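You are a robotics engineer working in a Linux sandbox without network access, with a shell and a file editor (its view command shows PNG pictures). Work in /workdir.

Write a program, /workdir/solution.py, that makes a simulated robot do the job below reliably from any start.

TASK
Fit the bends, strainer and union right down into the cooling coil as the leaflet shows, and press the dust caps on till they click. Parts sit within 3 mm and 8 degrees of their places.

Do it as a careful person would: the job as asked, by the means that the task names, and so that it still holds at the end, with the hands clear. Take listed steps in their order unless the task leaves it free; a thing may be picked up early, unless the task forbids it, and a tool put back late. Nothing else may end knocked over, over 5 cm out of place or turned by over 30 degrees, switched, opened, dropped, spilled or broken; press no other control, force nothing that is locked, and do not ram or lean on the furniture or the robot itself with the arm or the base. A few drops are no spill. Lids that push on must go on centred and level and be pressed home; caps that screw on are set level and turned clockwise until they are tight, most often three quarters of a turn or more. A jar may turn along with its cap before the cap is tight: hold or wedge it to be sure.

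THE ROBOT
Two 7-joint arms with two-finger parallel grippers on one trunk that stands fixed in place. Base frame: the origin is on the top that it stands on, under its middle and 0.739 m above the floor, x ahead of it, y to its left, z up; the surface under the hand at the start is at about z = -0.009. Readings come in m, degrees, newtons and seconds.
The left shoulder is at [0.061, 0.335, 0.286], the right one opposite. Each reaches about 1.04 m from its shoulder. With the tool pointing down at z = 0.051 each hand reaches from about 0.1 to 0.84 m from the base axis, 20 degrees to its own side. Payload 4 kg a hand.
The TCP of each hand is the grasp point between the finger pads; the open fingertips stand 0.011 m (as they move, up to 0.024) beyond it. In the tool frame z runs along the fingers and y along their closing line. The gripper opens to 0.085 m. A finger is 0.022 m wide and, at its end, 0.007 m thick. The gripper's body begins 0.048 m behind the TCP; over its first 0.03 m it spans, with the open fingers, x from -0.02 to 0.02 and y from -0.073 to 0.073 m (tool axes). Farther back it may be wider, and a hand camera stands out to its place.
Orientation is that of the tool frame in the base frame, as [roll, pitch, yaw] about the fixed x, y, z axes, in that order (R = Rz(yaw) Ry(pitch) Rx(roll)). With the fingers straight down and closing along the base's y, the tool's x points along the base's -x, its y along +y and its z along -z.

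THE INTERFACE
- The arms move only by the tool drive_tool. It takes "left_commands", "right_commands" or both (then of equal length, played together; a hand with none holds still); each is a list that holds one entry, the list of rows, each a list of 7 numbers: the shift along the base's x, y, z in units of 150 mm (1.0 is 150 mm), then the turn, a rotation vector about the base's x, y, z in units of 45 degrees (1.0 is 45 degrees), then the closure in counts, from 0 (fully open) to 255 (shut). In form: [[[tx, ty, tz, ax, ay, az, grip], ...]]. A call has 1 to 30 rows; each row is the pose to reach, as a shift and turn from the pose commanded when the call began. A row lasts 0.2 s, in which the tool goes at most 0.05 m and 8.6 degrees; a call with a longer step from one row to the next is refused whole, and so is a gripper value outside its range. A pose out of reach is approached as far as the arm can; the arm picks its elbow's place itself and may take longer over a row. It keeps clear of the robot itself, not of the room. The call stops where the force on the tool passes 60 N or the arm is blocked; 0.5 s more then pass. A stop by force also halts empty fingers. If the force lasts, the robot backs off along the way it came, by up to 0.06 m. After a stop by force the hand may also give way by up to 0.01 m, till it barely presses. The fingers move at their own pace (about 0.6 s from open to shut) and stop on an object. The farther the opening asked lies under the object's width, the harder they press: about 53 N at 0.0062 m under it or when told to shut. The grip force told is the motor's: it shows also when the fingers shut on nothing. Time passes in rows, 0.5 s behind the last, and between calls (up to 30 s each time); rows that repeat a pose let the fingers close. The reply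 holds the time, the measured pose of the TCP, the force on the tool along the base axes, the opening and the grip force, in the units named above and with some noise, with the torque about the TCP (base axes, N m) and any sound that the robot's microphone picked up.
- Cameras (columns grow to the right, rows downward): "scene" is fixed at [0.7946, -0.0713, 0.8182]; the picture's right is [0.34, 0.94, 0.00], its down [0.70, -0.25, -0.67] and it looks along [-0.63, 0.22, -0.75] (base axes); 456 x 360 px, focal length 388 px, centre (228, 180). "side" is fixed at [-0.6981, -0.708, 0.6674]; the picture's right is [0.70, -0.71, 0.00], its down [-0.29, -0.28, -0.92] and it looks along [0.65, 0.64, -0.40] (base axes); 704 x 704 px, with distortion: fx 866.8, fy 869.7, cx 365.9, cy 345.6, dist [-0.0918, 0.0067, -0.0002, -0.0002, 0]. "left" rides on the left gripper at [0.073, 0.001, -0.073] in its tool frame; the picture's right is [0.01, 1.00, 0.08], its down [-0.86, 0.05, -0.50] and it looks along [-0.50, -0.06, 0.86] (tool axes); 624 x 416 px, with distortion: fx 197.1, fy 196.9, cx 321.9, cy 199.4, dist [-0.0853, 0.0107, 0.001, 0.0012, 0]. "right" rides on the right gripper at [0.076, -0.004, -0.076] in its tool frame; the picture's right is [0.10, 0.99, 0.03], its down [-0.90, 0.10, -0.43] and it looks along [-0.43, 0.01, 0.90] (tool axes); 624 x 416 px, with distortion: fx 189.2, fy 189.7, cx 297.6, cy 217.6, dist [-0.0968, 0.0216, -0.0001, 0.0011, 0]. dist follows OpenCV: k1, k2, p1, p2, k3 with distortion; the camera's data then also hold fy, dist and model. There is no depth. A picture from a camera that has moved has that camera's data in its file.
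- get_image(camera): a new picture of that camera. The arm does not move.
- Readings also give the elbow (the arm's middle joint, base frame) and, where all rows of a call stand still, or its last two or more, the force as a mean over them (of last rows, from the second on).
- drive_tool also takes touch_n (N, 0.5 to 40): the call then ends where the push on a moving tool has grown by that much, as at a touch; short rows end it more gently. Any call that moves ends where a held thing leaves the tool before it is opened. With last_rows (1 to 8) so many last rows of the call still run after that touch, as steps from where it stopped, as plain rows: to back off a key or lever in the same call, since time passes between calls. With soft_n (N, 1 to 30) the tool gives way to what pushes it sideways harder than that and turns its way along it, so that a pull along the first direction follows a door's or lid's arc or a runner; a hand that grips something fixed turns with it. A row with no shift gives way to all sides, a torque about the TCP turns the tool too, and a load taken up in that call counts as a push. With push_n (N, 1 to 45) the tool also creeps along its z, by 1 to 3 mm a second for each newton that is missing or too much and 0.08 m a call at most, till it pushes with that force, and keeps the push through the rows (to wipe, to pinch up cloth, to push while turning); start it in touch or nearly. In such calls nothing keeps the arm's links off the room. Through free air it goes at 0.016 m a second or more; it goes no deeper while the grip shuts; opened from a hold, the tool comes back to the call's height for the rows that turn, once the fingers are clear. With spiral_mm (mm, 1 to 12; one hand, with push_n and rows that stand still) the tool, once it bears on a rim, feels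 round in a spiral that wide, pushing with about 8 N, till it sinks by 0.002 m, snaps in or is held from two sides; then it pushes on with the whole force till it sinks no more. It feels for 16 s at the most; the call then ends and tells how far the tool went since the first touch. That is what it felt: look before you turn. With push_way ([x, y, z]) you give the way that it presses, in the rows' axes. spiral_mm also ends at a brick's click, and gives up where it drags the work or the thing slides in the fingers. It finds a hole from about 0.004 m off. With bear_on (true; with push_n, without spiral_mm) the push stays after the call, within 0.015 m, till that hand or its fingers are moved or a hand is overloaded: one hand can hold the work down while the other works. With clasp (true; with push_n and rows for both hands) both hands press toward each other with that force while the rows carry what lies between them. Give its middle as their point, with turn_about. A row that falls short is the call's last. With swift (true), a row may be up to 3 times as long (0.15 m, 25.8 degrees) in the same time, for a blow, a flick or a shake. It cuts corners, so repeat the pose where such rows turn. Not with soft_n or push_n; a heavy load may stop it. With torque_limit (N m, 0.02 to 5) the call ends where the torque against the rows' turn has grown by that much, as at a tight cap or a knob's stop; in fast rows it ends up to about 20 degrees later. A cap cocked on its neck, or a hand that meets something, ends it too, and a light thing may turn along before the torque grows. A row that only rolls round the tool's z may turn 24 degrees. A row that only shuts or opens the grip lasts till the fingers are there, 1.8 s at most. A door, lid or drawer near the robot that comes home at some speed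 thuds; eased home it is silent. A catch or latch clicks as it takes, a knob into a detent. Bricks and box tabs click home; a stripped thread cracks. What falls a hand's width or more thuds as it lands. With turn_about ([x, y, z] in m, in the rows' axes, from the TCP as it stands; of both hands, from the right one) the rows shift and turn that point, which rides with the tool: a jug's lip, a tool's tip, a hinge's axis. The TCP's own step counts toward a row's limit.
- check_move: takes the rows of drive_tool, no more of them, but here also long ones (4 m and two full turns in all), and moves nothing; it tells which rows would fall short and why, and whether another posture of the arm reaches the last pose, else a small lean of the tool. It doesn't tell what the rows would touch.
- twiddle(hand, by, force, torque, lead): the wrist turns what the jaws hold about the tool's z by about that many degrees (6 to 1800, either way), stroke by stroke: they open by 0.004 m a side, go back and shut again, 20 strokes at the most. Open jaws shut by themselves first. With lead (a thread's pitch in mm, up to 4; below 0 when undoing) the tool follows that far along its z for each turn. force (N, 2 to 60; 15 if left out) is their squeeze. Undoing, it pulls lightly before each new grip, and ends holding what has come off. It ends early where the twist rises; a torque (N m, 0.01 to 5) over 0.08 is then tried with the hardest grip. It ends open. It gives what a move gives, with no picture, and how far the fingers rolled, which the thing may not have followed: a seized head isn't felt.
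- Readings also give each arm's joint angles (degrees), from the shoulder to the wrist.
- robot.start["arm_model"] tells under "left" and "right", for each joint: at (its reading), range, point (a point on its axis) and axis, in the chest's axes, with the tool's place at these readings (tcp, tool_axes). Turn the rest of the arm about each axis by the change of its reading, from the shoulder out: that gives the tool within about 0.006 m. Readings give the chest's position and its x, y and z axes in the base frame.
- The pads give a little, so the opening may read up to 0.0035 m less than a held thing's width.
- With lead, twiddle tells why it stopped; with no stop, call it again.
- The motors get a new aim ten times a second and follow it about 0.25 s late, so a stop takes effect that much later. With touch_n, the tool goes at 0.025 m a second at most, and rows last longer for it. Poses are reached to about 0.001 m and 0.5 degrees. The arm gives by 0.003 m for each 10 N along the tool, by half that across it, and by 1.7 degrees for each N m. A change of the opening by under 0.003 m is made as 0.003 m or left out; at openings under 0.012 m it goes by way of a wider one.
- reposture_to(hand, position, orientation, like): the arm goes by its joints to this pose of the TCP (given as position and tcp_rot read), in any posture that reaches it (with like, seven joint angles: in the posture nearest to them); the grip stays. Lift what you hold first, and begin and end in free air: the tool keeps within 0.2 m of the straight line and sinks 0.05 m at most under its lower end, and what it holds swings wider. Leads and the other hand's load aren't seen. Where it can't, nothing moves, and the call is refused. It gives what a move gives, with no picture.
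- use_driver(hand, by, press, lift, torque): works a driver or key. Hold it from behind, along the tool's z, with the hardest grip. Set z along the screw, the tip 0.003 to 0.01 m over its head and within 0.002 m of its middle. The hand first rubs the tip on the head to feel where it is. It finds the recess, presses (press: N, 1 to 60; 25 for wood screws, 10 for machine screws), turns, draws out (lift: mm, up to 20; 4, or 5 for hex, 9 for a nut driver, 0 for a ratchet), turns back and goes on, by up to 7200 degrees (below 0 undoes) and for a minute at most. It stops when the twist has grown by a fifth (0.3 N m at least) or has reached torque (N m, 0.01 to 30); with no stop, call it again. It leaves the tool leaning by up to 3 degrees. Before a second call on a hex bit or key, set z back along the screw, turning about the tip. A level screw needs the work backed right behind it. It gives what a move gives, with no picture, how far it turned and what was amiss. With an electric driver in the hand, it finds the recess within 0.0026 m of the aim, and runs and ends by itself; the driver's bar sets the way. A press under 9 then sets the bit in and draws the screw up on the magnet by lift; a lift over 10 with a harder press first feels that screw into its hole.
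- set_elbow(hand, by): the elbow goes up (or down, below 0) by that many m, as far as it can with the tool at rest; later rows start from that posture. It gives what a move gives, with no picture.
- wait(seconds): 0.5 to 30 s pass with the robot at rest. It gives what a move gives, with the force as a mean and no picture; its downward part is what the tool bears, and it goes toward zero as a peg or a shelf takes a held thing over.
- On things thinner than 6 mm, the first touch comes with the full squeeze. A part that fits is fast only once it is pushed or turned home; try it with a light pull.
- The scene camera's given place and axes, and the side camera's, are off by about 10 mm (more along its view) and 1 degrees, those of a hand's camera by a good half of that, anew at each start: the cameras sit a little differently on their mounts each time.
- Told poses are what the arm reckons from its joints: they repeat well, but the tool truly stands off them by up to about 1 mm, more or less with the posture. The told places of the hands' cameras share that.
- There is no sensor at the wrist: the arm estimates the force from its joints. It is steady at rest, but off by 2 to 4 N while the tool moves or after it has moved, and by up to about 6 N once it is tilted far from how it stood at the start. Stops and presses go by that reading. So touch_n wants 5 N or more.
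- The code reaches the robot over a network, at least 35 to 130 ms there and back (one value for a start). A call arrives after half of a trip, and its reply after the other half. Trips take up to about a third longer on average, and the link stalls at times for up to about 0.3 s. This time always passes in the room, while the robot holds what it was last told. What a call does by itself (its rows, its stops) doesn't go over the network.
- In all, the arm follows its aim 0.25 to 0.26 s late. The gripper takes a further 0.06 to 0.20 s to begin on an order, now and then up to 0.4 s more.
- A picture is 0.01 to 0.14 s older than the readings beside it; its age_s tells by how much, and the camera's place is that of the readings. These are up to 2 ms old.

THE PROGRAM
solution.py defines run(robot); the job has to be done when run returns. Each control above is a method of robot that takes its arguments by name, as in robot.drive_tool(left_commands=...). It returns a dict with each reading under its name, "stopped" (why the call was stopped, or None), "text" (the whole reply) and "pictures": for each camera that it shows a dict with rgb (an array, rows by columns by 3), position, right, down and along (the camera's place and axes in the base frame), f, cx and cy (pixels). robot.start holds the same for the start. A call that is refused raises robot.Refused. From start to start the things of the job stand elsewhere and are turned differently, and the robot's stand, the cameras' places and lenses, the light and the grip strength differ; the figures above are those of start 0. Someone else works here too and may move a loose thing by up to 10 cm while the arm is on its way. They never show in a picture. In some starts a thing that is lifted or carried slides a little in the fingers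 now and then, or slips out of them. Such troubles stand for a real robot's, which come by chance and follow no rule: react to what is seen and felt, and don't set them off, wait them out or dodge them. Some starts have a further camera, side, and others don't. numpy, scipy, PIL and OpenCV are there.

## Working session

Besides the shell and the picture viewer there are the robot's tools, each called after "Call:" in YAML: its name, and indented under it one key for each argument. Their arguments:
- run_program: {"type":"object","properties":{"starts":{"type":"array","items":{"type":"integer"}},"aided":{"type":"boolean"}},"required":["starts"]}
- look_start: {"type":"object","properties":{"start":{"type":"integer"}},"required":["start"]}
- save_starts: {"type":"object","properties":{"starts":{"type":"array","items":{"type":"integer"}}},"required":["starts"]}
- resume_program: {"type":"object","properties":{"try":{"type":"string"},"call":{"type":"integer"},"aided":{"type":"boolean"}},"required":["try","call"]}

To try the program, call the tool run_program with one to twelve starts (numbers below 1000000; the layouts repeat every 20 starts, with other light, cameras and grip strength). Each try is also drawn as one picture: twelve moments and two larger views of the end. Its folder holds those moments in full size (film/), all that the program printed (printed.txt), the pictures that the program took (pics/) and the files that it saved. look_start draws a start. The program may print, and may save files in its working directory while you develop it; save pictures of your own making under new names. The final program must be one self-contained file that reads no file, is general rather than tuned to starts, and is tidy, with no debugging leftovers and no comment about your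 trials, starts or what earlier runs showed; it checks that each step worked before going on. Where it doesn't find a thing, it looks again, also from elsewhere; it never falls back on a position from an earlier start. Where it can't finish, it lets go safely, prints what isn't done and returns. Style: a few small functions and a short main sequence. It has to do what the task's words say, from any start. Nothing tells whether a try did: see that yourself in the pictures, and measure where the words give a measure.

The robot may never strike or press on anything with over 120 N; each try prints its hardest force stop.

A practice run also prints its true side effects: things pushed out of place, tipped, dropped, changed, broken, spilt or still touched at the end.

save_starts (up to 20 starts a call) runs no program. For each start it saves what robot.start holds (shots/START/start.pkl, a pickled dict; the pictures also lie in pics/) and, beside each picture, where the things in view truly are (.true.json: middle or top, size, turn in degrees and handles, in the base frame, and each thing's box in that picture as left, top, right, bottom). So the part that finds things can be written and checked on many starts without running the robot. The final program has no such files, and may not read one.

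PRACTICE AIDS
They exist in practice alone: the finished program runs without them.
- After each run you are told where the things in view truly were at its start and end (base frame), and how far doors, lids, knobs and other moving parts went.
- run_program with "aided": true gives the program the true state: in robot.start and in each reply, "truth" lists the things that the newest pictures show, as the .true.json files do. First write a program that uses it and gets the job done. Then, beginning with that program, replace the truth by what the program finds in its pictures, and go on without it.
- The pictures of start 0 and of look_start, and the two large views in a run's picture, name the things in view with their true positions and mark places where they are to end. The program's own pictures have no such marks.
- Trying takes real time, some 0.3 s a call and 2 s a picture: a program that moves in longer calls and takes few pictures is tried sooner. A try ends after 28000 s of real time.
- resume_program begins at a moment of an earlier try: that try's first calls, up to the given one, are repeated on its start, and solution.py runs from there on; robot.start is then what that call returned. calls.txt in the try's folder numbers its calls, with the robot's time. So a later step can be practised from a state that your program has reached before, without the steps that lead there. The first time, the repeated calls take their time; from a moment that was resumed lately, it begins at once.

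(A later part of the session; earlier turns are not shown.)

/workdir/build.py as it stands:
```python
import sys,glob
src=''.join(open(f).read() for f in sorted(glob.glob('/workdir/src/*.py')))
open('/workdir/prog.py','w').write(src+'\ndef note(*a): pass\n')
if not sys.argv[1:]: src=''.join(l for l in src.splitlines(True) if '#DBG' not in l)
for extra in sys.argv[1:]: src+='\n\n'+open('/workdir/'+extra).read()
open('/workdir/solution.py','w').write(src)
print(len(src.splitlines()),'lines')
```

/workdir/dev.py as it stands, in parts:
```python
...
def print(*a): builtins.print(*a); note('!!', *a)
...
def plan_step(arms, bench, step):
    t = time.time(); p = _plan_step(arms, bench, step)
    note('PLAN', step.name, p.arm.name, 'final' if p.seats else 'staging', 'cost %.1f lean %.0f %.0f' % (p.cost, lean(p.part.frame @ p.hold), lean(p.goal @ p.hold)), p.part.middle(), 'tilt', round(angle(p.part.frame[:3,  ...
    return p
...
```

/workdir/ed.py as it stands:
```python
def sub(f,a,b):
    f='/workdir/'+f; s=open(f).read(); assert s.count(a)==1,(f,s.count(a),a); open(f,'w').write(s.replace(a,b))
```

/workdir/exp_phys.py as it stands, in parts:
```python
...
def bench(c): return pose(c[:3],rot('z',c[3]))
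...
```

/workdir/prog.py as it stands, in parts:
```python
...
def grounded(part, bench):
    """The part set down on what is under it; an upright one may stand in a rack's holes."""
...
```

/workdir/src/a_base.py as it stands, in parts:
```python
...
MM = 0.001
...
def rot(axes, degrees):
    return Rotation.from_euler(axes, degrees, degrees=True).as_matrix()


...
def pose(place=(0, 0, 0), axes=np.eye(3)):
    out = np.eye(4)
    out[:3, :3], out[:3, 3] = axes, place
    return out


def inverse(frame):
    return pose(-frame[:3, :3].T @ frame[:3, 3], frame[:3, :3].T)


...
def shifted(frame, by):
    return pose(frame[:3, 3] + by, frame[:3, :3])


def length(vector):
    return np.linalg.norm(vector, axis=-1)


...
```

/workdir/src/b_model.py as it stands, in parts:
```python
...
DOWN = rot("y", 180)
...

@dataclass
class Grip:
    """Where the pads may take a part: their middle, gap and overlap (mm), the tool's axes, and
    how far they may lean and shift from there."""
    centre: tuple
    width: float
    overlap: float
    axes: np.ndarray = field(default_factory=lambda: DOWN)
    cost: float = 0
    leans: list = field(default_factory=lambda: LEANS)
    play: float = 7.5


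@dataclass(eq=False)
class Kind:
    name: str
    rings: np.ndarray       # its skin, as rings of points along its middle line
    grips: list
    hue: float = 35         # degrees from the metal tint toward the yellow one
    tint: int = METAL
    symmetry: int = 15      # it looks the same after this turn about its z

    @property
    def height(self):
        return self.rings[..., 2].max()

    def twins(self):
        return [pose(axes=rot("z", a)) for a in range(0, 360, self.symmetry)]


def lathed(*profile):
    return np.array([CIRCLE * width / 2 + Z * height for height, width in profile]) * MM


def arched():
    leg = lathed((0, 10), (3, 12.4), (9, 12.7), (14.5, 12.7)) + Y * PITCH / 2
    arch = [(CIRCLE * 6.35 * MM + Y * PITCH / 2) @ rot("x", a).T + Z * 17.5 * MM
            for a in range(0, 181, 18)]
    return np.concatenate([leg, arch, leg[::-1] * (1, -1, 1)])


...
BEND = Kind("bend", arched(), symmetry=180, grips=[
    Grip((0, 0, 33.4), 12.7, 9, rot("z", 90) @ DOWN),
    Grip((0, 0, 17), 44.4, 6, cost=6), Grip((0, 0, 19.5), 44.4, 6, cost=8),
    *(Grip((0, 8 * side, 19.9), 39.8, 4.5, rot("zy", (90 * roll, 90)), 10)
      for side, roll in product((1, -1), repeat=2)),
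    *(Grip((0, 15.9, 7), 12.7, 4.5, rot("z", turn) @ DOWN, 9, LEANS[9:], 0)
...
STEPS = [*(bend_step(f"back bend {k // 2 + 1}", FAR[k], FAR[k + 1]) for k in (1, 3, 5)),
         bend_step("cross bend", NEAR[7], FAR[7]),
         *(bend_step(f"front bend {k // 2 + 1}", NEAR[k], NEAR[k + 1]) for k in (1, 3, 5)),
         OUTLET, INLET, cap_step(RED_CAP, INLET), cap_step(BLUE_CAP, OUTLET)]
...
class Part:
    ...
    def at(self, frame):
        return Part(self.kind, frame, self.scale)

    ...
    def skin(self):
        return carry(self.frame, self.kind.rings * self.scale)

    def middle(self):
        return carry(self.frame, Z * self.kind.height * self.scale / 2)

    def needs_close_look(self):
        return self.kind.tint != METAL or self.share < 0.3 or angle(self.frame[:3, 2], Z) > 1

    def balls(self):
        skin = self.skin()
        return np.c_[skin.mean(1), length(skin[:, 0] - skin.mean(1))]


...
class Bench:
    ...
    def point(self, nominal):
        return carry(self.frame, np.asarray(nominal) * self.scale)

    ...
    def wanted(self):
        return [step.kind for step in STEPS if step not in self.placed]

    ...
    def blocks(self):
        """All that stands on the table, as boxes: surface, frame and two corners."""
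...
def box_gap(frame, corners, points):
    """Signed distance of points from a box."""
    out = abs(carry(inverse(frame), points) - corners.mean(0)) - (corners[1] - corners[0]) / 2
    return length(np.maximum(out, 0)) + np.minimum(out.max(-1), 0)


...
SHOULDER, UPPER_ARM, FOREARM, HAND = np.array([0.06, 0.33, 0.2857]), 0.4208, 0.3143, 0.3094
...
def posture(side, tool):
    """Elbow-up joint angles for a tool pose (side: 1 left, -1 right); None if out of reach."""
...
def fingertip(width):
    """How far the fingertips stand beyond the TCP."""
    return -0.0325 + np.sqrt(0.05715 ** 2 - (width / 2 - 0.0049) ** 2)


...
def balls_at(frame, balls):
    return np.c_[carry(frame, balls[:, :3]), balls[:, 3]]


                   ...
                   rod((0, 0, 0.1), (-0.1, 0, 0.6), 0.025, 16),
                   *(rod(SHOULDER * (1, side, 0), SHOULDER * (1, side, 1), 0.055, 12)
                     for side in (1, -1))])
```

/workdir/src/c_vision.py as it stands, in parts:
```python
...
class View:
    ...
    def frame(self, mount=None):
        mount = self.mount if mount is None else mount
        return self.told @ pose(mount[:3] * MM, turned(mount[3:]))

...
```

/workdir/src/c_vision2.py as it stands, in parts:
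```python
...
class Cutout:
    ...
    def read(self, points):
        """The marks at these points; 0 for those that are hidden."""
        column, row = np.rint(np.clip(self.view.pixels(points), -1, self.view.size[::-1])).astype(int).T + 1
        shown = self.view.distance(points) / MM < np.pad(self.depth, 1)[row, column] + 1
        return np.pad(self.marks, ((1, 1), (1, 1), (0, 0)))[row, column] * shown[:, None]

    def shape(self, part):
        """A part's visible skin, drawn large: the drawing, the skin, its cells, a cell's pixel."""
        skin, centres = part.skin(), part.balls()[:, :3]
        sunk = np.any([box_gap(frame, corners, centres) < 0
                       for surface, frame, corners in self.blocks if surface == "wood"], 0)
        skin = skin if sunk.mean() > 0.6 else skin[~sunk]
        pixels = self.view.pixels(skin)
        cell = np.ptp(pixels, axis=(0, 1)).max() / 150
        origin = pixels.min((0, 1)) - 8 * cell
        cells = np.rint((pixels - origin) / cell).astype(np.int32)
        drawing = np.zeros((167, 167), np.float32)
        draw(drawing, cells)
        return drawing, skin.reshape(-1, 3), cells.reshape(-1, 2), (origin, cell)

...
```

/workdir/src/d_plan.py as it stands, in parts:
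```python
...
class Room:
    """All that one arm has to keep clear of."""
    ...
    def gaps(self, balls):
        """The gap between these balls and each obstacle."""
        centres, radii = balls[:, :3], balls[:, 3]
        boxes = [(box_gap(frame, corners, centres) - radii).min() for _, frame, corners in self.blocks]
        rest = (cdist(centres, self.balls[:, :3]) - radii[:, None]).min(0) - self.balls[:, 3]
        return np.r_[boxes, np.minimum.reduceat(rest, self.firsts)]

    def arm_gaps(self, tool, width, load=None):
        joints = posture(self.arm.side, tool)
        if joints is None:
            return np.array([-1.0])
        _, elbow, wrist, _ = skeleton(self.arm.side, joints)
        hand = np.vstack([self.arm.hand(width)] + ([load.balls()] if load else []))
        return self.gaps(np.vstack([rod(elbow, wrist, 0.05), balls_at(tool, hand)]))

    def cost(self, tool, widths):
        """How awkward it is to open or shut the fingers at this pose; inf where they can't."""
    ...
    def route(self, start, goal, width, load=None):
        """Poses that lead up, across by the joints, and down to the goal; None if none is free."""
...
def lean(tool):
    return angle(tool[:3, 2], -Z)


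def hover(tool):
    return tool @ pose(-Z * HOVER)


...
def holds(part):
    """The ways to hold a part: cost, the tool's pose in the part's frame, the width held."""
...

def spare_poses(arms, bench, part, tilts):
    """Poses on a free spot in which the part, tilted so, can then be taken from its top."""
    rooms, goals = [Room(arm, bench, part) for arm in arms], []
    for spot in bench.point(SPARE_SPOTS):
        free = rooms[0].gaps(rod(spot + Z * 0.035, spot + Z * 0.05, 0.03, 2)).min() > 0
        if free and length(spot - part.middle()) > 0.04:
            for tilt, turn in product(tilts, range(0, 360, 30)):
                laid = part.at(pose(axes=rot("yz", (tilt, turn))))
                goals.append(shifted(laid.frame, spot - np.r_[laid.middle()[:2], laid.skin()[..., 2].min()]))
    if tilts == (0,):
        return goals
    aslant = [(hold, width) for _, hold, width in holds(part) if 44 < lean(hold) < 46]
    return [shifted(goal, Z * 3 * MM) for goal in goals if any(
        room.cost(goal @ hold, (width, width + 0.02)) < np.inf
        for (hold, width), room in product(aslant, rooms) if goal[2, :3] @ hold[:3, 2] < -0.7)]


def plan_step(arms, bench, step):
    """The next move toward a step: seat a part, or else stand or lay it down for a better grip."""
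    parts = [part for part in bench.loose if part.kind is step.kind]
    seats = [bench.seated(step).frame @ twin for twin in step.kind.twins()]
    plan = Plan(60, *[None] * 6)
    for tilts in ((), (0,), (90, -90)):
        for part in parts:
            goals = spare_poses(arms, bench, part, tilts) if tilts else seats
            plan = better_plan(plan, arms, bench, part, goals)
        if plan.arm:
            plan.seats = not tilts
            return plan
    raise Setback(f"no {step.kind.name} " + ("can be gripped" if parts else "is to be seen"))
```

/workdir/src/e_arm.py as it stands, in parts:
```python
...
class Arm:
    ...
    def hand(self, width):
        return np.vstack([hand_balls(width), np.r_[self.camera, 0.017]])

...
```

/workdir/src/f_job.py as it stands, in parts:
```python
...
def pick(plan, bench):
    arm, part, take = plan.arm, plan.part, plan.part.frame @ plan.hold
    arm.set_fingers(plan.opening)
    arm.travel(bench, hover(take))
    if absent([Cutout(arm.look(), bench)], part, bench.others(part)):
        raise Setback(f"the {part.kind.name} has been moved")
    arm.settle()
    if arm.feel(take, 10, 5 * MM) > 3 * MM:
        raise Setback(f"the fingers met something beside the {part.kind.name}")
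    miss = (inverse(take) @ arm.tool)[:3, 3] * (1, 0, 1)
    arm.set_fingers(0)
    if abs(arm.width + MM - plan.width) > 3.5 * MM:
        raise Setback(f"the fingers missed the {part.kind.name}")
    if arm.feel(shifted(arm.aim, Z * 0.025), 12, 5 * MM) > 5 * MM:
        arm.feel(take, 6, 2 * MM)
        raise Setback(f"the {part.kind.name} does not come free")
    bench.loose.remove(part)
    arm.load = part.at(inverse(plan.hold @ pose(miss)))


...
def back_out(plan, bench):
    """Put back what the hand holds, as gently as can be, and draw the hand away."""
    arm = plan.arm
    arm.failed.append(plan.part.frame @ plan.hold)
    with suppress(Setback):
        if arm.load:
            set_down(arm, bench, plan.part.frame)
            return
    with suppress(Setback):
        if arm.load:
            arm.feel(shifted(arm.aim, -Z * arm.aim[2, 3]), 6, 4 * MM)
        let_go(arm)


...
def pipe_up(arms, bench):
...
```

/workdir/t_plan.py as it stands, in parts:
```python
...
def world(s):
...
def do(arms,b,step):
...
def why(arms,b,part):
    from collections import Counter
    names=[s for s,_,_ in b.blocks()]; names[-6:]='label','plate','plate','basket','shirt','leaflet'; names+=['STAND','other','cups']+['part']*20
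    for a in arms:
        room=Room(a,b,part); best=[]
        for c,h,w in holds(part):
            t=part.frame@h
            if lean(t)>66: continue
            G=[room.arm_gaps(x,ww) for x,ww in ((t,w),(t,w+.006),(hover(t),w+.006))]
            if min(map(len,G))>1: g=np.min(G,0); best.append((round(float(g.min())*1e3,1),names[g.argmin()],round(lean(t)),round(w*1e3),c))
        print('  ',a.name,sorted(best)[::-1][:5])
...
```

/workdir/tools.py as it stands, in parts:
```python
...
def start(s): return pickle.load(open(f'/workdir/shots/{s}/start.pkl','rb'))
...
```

```bash
cd /workdir && python3 - <<'E'
import ed
s=ed.sub
s('src/b_model.py','body = [(-45, 0, -95, 28)','body = [(-40, 0, -95, 20)')
s('src/e_arm.py','np.r_[self.camera, 0.025]','np.r_[self.camera, 0.017]')
s('src/d_plan.py','''    aslant = [(hold, width) for _, hold, width in holds(part) if 44 < lean(hold) < 46]
    return [goal for goal in goals if goal[2, 2] > 0.5 or any(
''','''    if tilts == (0,):
        return goals
    aslant = [(hold, width) for _, hold, width in holds(part) if 44 < lean(hold) < 46]
    return [shifted(goal, Z * 3 * MM) for goal in goals if any(
''')
E
cat > t_drop.py <<'E'
from t_plan import *
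rng=np.random.default_rng(int(sys.argv[1])); n=0; bad=0; t0=time.time(); tot=0
while n<int(sys.argv[2]):
    s=int(rng.integers(20)); arms,b=world(s); k=int(rng.choice([3,6,6,7,8,9,10])); b.placed=STEPS[:k]; step=STEPS[k]
    b.loose=[p for p in b.loose if p.kind is not BEND and p.kind is not step.kind and p.kind in b.wanted()]
    xy=rng.uniform((-.13,-.3),(.16,.3)); tilt=rng.choice([0,90,90,90]+[180]*(k>8))
    p=grounded(Part(step.kind,pose(b.point([*xy,0.15]),rot('yz',(tilt,rng.uniform(0,360)))),b.scale),b)
    if Room(arms[0],b).gaps(p.balls()+(0,0,.012,0)).min()<0 or p.middle()[2]>.06: continue
    if abs(xy[0])<.075 and abs(xy[1])<.17 and p.skin()[...,2].min()>b.frame[2,3]+.01: continue
    b.loose.append(p); n+=1; o=do(arms,b,step); tot+=len(o)
    if 'FAIL' in o[-1]: bad+=1; print(s,step.name,xy.round(3),tilt,(b.frame[:3,:3].T@p.frame[:3,2]).round(1),' '.join(o),flush=True)
print('bad',bad,'of',n,'moves',tot,'%.0fs'%(time.time()-t0))
E
python3 build.py dev.py; export OMP_NUM_THREADS=1; (python3 t_plan.py 0 14 16 17 19; python3 t_drop.py 1 50) > /tmp/p1 & python3 t_drop.py 2 60 > /tmp/p2; wait; cat /tmp/p1 /tmp/p2
```

```text
1510 lines
   right [(-0.4, 'STAND', 60, 42, 11), (-0.7, 'STAND', 60, 42, 9), (-1.0, 'STAND', 45, 42, 8), (-1.0, 'STAND', 45, 42, 8), (-1.2, 'wood', 45, 42, 10)]
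   left [(-1.0, 'STAND', 45, 42, 8), (-1.2, 'wood', 45, 42, 10), (-1.9, 'wood', 45, 42, 8), (-2.9, 'wood', 45, 42, 6), (-4.1, 'STAND', 45, 42, 11)]
0 14s FAIL[([137.0, 316.0, 21.0], 0)]
14 17s r4/15,15 r17/15,15 r2/15,15
   right [(3.0, 'board', 6, 13, 12), (3.0, 'board', 6, 13, 12), (3.0, 'board', 6, 13, 12), (3.0, 'board', 6, 13, 12), (2.0, 'wood', 14, 13, 12)]
   left [(-13.0, 'wood', 47, 13, 12), (-13.0, 'wood', 47, 13, 12), (-13.6, 'wood', 47, 13, 11), (-13.6, 'wood', 47, 13, 9), (-18.0, 'steel', 19, 40, 13)]
16 14s FAIL[([205.0, 205.0, 11.0], 88)]
17 14s r3/15,15 r*15/15,15 l21/60,30 l12/30,30
19 13s l3/15,15 l11/36,60
4 red cap [ 0.149 -0.21 ] 180 [-0.  0. -1.] FAIL[([445.0, -122.0, 12.0], 180)]
16 red cap [-0.082 -0.075] 180 [-0.  0. -1.] FAIL[([226.0, -42.0, 17.0], 180)]
0 strainer [-0.078 -0.062] 90 [-0.1  1.   0. ] FAIL[([150.0, -12.0, 11.0], 90)]
0 red cap [ 0.06  -0.041] 180 [-0. -0. -1.] FAIL[([284.0, -23.0, 10.0], 180)]
14 red cap [0.043 0.251] 180 [-0.  0. -1.] FAIL[([273.0, 308.0, 32.0], 180)]
10 red cap [-0.002 -0.174] 90 [1.  0.1 0. ] FAIL[([338.0, -228.0, 15.0], 90)]
5 red cap [0.059 0.064] 90 [1.  0.2 0. ] FAIL[([350.0, 76.0, 13.0], 90)]
19 red cap [-0.111 -0.2  ] 180 [-0. -0. -1.] FAIL[([178.0, -59.0, 15.0], 180)]
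bad 8 of 50 moves 80 108s
17 red cap [0.029 0.175] 90 [ 1. -0.  0.] FAIL[([294.0, 243.0, 15.0], 90)]
3 red cap [ 0.149 -0.292] 180 [ 0. -0. -1.] FAIL[([462.0, -175.0, 18.0], 180)]
14 red cap [ 0.071 -0.019] 90 [-0.4  0.9  0. ] FAIL[([300.0, 61.0, 19.0], 90)]
bad 3 of 60 moves 86 100s
```

```bash
cd /workdir && python3 - <<'E'
from t_plan import *
arms,b=world(16); b.placed=STEPS[:6]; b.loose=[p for p in b.loose if p.kind is not BEND or p.frame[2,2]<.5]; p=[p for p in b.loose if p.kind is BEND][0]
G=spare_poses(arms,b,p,(90,-90)); print(len(G)); room=Room(arms[0],b,p)
for c,h,w in holds(p):
    t=p.frame@h
    if lean(t)<66 and room.cost(t,(w,w+.006))<99:
        print(c,round(lean(t)),round(room.cost(t,(w,w+.006)),1),round(min(room.cost(g@h,(w,w+.006)) for g in G),1), bool(room.route(arms[0].tool,hover(t),w+.006)), sum(bool(room.route(t,g@h,w,p.at(inverse(h)))) for g in G if room.cost(g@h,(w,w+.006))<99))
E
```

```text
78
9 14 5.7 inf True 0
9 6 4.9 inf True 0
9 14 5.7 inf True 0
9 6 4.9 inf True 0
11 14 5.7 inf True 0
11 6 4.9 inf True 0
11 14 5.7 inf True 0
11 6 4.9 inf True 0
12 14 4.8 inf True 0
12 14 4.8 inf True 0
12 6 4.0 inf True 0
12 6 4.0 inf True 0
12 14 4.8 inf True 0
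12 14 4.8 inf True 0
12 6 4.0 inf True 0
12 6 4.0 inf True 0
```

```bash
cd /workdir && python3 - <<'E'
import ed
s=ed.sub
s('src/b_model.py','''    Grip((0, 0, 17), 44.4, 6, cost=6),''','''    *(Grip((0, 14 * side, 25), 12.7, 6, rot("z", 90) @ DOWN, 8) for side in (1, -1)),
    Grip((0, 0, 17), 44.4, 6, cost=6),''')
s('src/d_plan.py','shifted(goal, Z * 3 * MM)','shifted(goal, Z * (5 if part.kind is BEND else 2) * MM)')
s('t_plan.py',"lean(p.goal@p.hold)))","lean(p.goal@p.hold))+('' if p.cost<8 else ' w%.0f g%.1f'%(p.width*1e3,1e3*Room(p.arm,b,p.part).arm_gaps(p.part.frame@p.hold,p.opening).min())))")
E
python3 build.py dev.py; export OMP_NUM_THREADS=1; python3 t_plan.py 0 1 3 4 6 > /tmp/p1 & python3 t_plan.py 11 14 16 17 19 > /tmp/p2; wait; cat /tmp/p1 /tmp/p2
```

```text
1511 lines
   right [(-0.4, 'STAND', 60, 42, 11), (-0.7, 'STAND', 60, 42, 9), (-1.0, 'STAND', 45, 42, 8), (-1.0, 'STAND', 45, 42, 8), (-1.2, 'wood', 45, 42, 10)]
   left [(-1.0, 'STAND', 45, 42, 8), (-1.2, 'wood', 45, 42, 10), (-1.9, 'wood', 45, 42, 8), (-2.9, 'wood', 45, 42, 6), (-4.1, 'STAND', 45, 42, 11)]
0 15s FAIL[([137.0, 316.0, 21.0], 0)]
1 19s r*12/0,0 w42 g5.2 r*19/45,45 w42 g7.9 r3/15,15 r*18/15,15 w37 g4.0 r*20/45,45 w42 g7.9 r2/15,15
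3 13s r5/12,30
4 12s r6/30,30 r2/15,15
6 14s r*12/0,0 w12 g2.3 r*18/30,60 w42 g4.0 l15/30,60 w15 g2.9
11 13s l14/15,15 w44 g1.6 l2/15,15
14 19s r4/15,15 r17/15,15 w42 g3.6 r2/15,15
16 13s r*23/6,20 w13 g2.6 r21/45,45 w44 g8.3
17 14s r3/15,15 r*15/15,15 w41 g3.8 l20/60,30 w41 g7.5 l12/30,30 w15 g1.2
19 14s l3/15,15 l11/36,60 w12 g15.6
```

```bash
cd /workdir && python3 - <<'E'
from t_plan import *
arms,b=world(0); b.placed=STEPS[:6]; p=min(b.loose,key=lambda p:length(p.middle()[:2]-(.137,.316))); b.loose=[p]
print([j['range'] for j in start(0)['arm_model']['left']['joints']] if 'joints' in start(0)['arm_model']['left'] else start(0)['arm_model']['left'].keys())
room=Room(arms[1],b,p); L=[]
for c,h,w in holds(p):
    t=p.frame@h
    if lean(t)<66:
        B=balls_at(t,arms[1].hand(w+.006)); g=min(room.gaps(B).min(),room.gaps(balls_at(t,arms[1].hand(w))).min()); k=np.argmin([room.gaps(x[None]).min() for x in B])
        d=[length(t[:3,3]-HAND*t[:3,2]-SHOULDER*(1,s,1)).round(3) for s in (-1,1)]
        L.append((round(g*1e3,1),c,round(w*1e3),round(lean(t)),round(np.degrees(np.arctan2(-t[1,2],-t[0,2]))),*d,*[posture(s,t) is not None for s in (-1,1)],*(arms[1].hand(w+.006)[k]*1e3).round()))
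for l in sorted(L)[::-1][:14]: print(*l)
E
```

```text
dict_keys(['at', 'range', 'point', 'axis', 'slides', 'tcp', 'tool_axes'])
1.8 10 12 15 43 0.731 0.169 False False -6.0 -44.0 -45.0 18.0
1.2 8 12 15 43 0.731 0.168 False False -6.0 -44.0 -45.0 18.0
-0.1 11 12 15 43 0.737 0.175 False False 6.0 -44.0 -45.0 18.0
-0.4 11 42 60 -47 0.525 0.359 True False 11.0 -31.0 21.0 0.0
-0.7 9 42 60 -47 0.525 0.36 True False 11.0 -31.0 21.0 0.0
-1.0 8 42 45 -47 0.533 0.299 True True -11.0 31.0 21.0 0.0
-1.0 8 42 45 -47 0.533 0.299 True False 11.0 -31.0 21.0 0.0
-1.2 10 42 45 -47 0.532 0.3 True True -11.0 31.0 21.0 0.0
-1.2 10 42 45 -47 0.532 0.3 True False 11.0 -31.0 21.0 0.0
-1.7 8 42 30 -47 0.56 0.231 True False -11.0 31.0 21.0 0.0
-1.7 6 42 30 -47 0.56 0.231 True False -11.0 31.0 21.0 0.0
-1.9 10 42 60 -47 0.525 0.364 True False -8.0 28.0 11.0 4.0
-1.9 8 42 45 -47 0.533 0.3 True True 8.0 -28.0 11.0 4.0
-1.9 8 42 45 -47 0.533 0.3 True False -8.0 28.0 11.0 4.0
```

```bash
cd /workdir && python3 - <<'E'
import ed
s=ed.sub
s('src/b_model.py','''    *(Grip((0, 14 * side, 25), 12.7, 6, rot("z", 90) @ DOWN, 8) for side in (1, -1)),
''','''    *(Grip((0, 14 * side, 25), 12.7, 6, rot("z", 90) @ DOWN, 8) for side in (1, -1)),
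    *(Grip((0, 0, 33.4), 12.7, 9, rot("z", 90) @ DOWN, 10, skew=skew) for skew in (35, -35)),
''')
s('src/b_model.py','''    play: float = 7.5
''','''    play: float = 7.5
    skew: float = 0         # the pads turn the part by this much as they shut
''')
s('src/b_model.py','0.055, 12)','0.054, 12)')
s('src/b_model.py','''    def needs_close_look(self):''','''    def sunk(self, blocks):
        """Which of its rings are down in the holes of a rack."""
        return np.any([box_gap(frame, corners, self.skin().mean(1)) < 0
                       for surface, frame, corners in blocks if surface == "wood"], 0)

    def needs_close_look(self):''')
s('src/c_vision2.py','''        skin, centres = part.skin(), part.balls()[:, :3]
        sunk = np.any([box_gap(frame, corners, centres) < 0
                       for surface, frame, corners in self.blocks if surface == "wood"], 0)
''','''        skin, sunk = part.skin(), part.sunk(self.blocks)
''')
a=open('src/d_plan.py').read(); i=a.index('@dataclass\nclass Plan'); j=a.index('def spare_poses')
a=a[:i]+'''@dataclass
class Hold:
    """A way to hold a part: the tool's pose in the part's frame and the width held."""
    cost: float
    tool: np.ndarray
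    width: float
    skew: float

    def take(self, part):
        return part.frame @ pose(axes=rot("z", self.skew)) @ self.tool


@dataclass
class Plan:
    """How to take a part and where to bring it."""
    cost: float
    arm: object = None
    part: Part = None
    hold: Hold = None
    opening: float = 0
    goal: np.ndarray = None
    seats: bool = False


def holds(part, bench):
    ways, twins, turns_freely = [], part.kind.twins(), part.sunk(bench.blocks()).sum() < 3
    for grip in (grip for grip in part.kind.grips if turns_freely or not grip.skew):
        depths = (0, 0, grip.overlap), (2, 0, 4.5), (3, grip.play, 3.5), (3, -grip.play, 3.5)
        for slant, (extra, aside, overlap) in product(grip.leans, depths):
            width, axes = grip.width * MM * part.scale, grip.axes @ rot("y", slant)
            reach = np.array([aside * MM, 0, overlap * MM * part.scale - fingertip(width)])
            tool = pose(np.multiply(grip.centre, MM * part.scale) + axes @ reach, axes)
            ways += [Hold(grip.cost + extra, twin @ tool, width, grip.skew) for twin in twins]
    return sorted(ways, key=lambda hold: hold.cost)


def better_plan(best, arms, bench, part, goals):
    """The least awkward way to bring a part to one of these poses in one grip, if it beats best."""
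    for hold, room in product(holds(part, bench), [Room(arm, bench, part) for arm in arms]):
        arm, take, width = room.arm, hold.take(part), hold.width
        cost = hold.cost + 0.7 * arm.parked
        if lean(take) > 66 or cost + (lean(take) / 30) ** 2 >= best.cost:
            continue
        suitable = [goal for goal in goals if goal[2, :3] @ hold.tool[:3, 2] < -0.4]
        if not suitable:
            continue
        needed = width + abs(hold.skew) * 0.55 * MM
        taking, opening = min((room.cost(take, (width, needed + play)) + extra, needed + play)
                              for play, extra in ((14 * MM, 0), (6 * MM, 2)))
        if cost + taking >= best.cost:
            continue
        for goal in suitable:
            put = goal @ hold.tool
            total = cost + taking + room.cost(put, (width, width + 6 * MM))
            if total < best.cost:
                total += abs(posture(arm.side, put) - posture(arm.side, take)).max() / 120
            if (total < best.cost - 0.2 and room.route(take, put, width, part.at(inverse(hold.tool)))
                    and room.route(arm.tool, hover(take), opening)):
                best = Plan(total, arm, part, hold, opening, goal)
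    return best


'''+a[j:]
open('src/d_plan.py','w').write(a)
s('src/d_plan.py','''    aslant = [(hold, width) for _, hold, width in holds(part) if 44 < lean(hold) < 46]''','''    aslant = [hold for hold in holds(part, bench) if 44 < lean(hold.tool) < 46]''')
s('src/d_plan.py','''        room.cost(goal @ hold, (width, width + 0.02)) < np.inf
        for (hold, width), room in product(aslant, rooms) if goal[2, :3] @ hold[:3, 2] < -0.7)]''','''        room.cost(goal @ hold.tool, (hold.width, hold.width + 0.02)) < np.inf
        for hold, room in product(aslant, rooms) if goal[2, :3] @ hold.tool[:3, 2] < -0.7)]''')
s('src/d_plan.py','Plan(60, *[None] * 6)','Plan(cost=60)')
s('src/f_job.py','plan.arm, plan.part, plan.part.frame @ plan.hold','plan.arm, plan.part, plan.hold.take(plan.part)')
s('src/f_job.py','MM - plan.width)','MM - plan.hold.width)')
s('src/f_job.py','inverse(plan.hold @ pose(miss))','inverse(plan.hold.tool @ pose(miss))')
s('src/f_job.py','arm.failed.append(plan.part.frame @ plan.hold)','arm.failed.append(plan.hold.take(plan.part))')
s('dev.py',"lean(p.part.frame @ p.hold), lean(p.goal @ p.hold))","lean(p.hold.take(p.part)), lean(p.goal @ p.hold.tool))")
s('dev.py',"round(p.width, 4)","round(p.hold.width, 4), 'c', p.hold.cost, p.hold.skew")
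t=open('t_plan.py').read().replace('p.part.frame@p.hold','p.hold.take(p.part)').replace('p.goal@p.hold','p.goal@p.hold.tool').replace('p.width*1e3','p.hold.width*1e3').replace("for c,h,w in holds(part):\n            t=part.frame@h","for h in holds(part,b):\n            t=h.take(part); c,w=h.cost,h.width"); open('t_plan.py','w').write(t)
E
python3 build.py dev.py; export OMP_NUM_THREADS=1; python3 t_plan.py 0 1 4 6 > /tmp/p1 & python3 t_plan.py 11 14 16 19 > /tmp/p2; wait; cat /tmp/p1 /tmp/p2
```

```text
1526 lines
0 14s r15/30,30 w12 g5.1
1 21s r*12/0,0 w42 g5.2 r*19/45,45 w42 g7.9 r3/15,15 r*18/15,15 w37 g4.0 r*20/45,45 w42 g7.9 r2/15,15
4 13s r6/30,30 r2/15,15
6 14s r*12/0,0 w12 g2.3 r*18/30,60 w42 g4.0 l15/30,60 w15 g2.9
11 14s l14/15,15 w44 g1.6 l2/15,15
14 18s r4/15,15 r17/15,15 w42 g3.6 r2/15,15
16 15s r*23/6,20 w13 g2.6 r21/45,45 w44 g8.3
19 14s l3/15,15 l11/36,60 w12 g16.6
```

```bash
cd /workdir
cat > s.sh <<'E'
#!/bin/bash
r=$(printf %03d $1); shift
for d in $(if [ $# = 0 ]; then ls -d runs/${r}_*; else for s in "$@"; do ls -d runs/${r}_*t$s; done; fi); do echo "== $d $(grep ^END $d/out.txt)"
grep -E '^(PLAN|SETBACK|press|slide|fitting|Trace|[A-Za-z]*Error)' $d/out.txt | sed -E 's/np.float64//g; s/ pipe_up.*//; s/ +/ /g; s/^(fitting \[[^]]*\]).*/\1/; s/slide \[ ?0. 0. ([^]]*)\]/slide \1/; s/ [0-9.]+s$//; s/(\.[0-9]{3})[0-9]/\1/g' | grep -vE 'final cost [0-9]\.[0-9] lean (0|15) (0|15)|^press 0 False -?[01]\.' | uniq | tr '\n' ';' | sed 's/PLAN /\n  /g'; echo; done
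E
chmod +x s.sh
```

```text
(no output)
```

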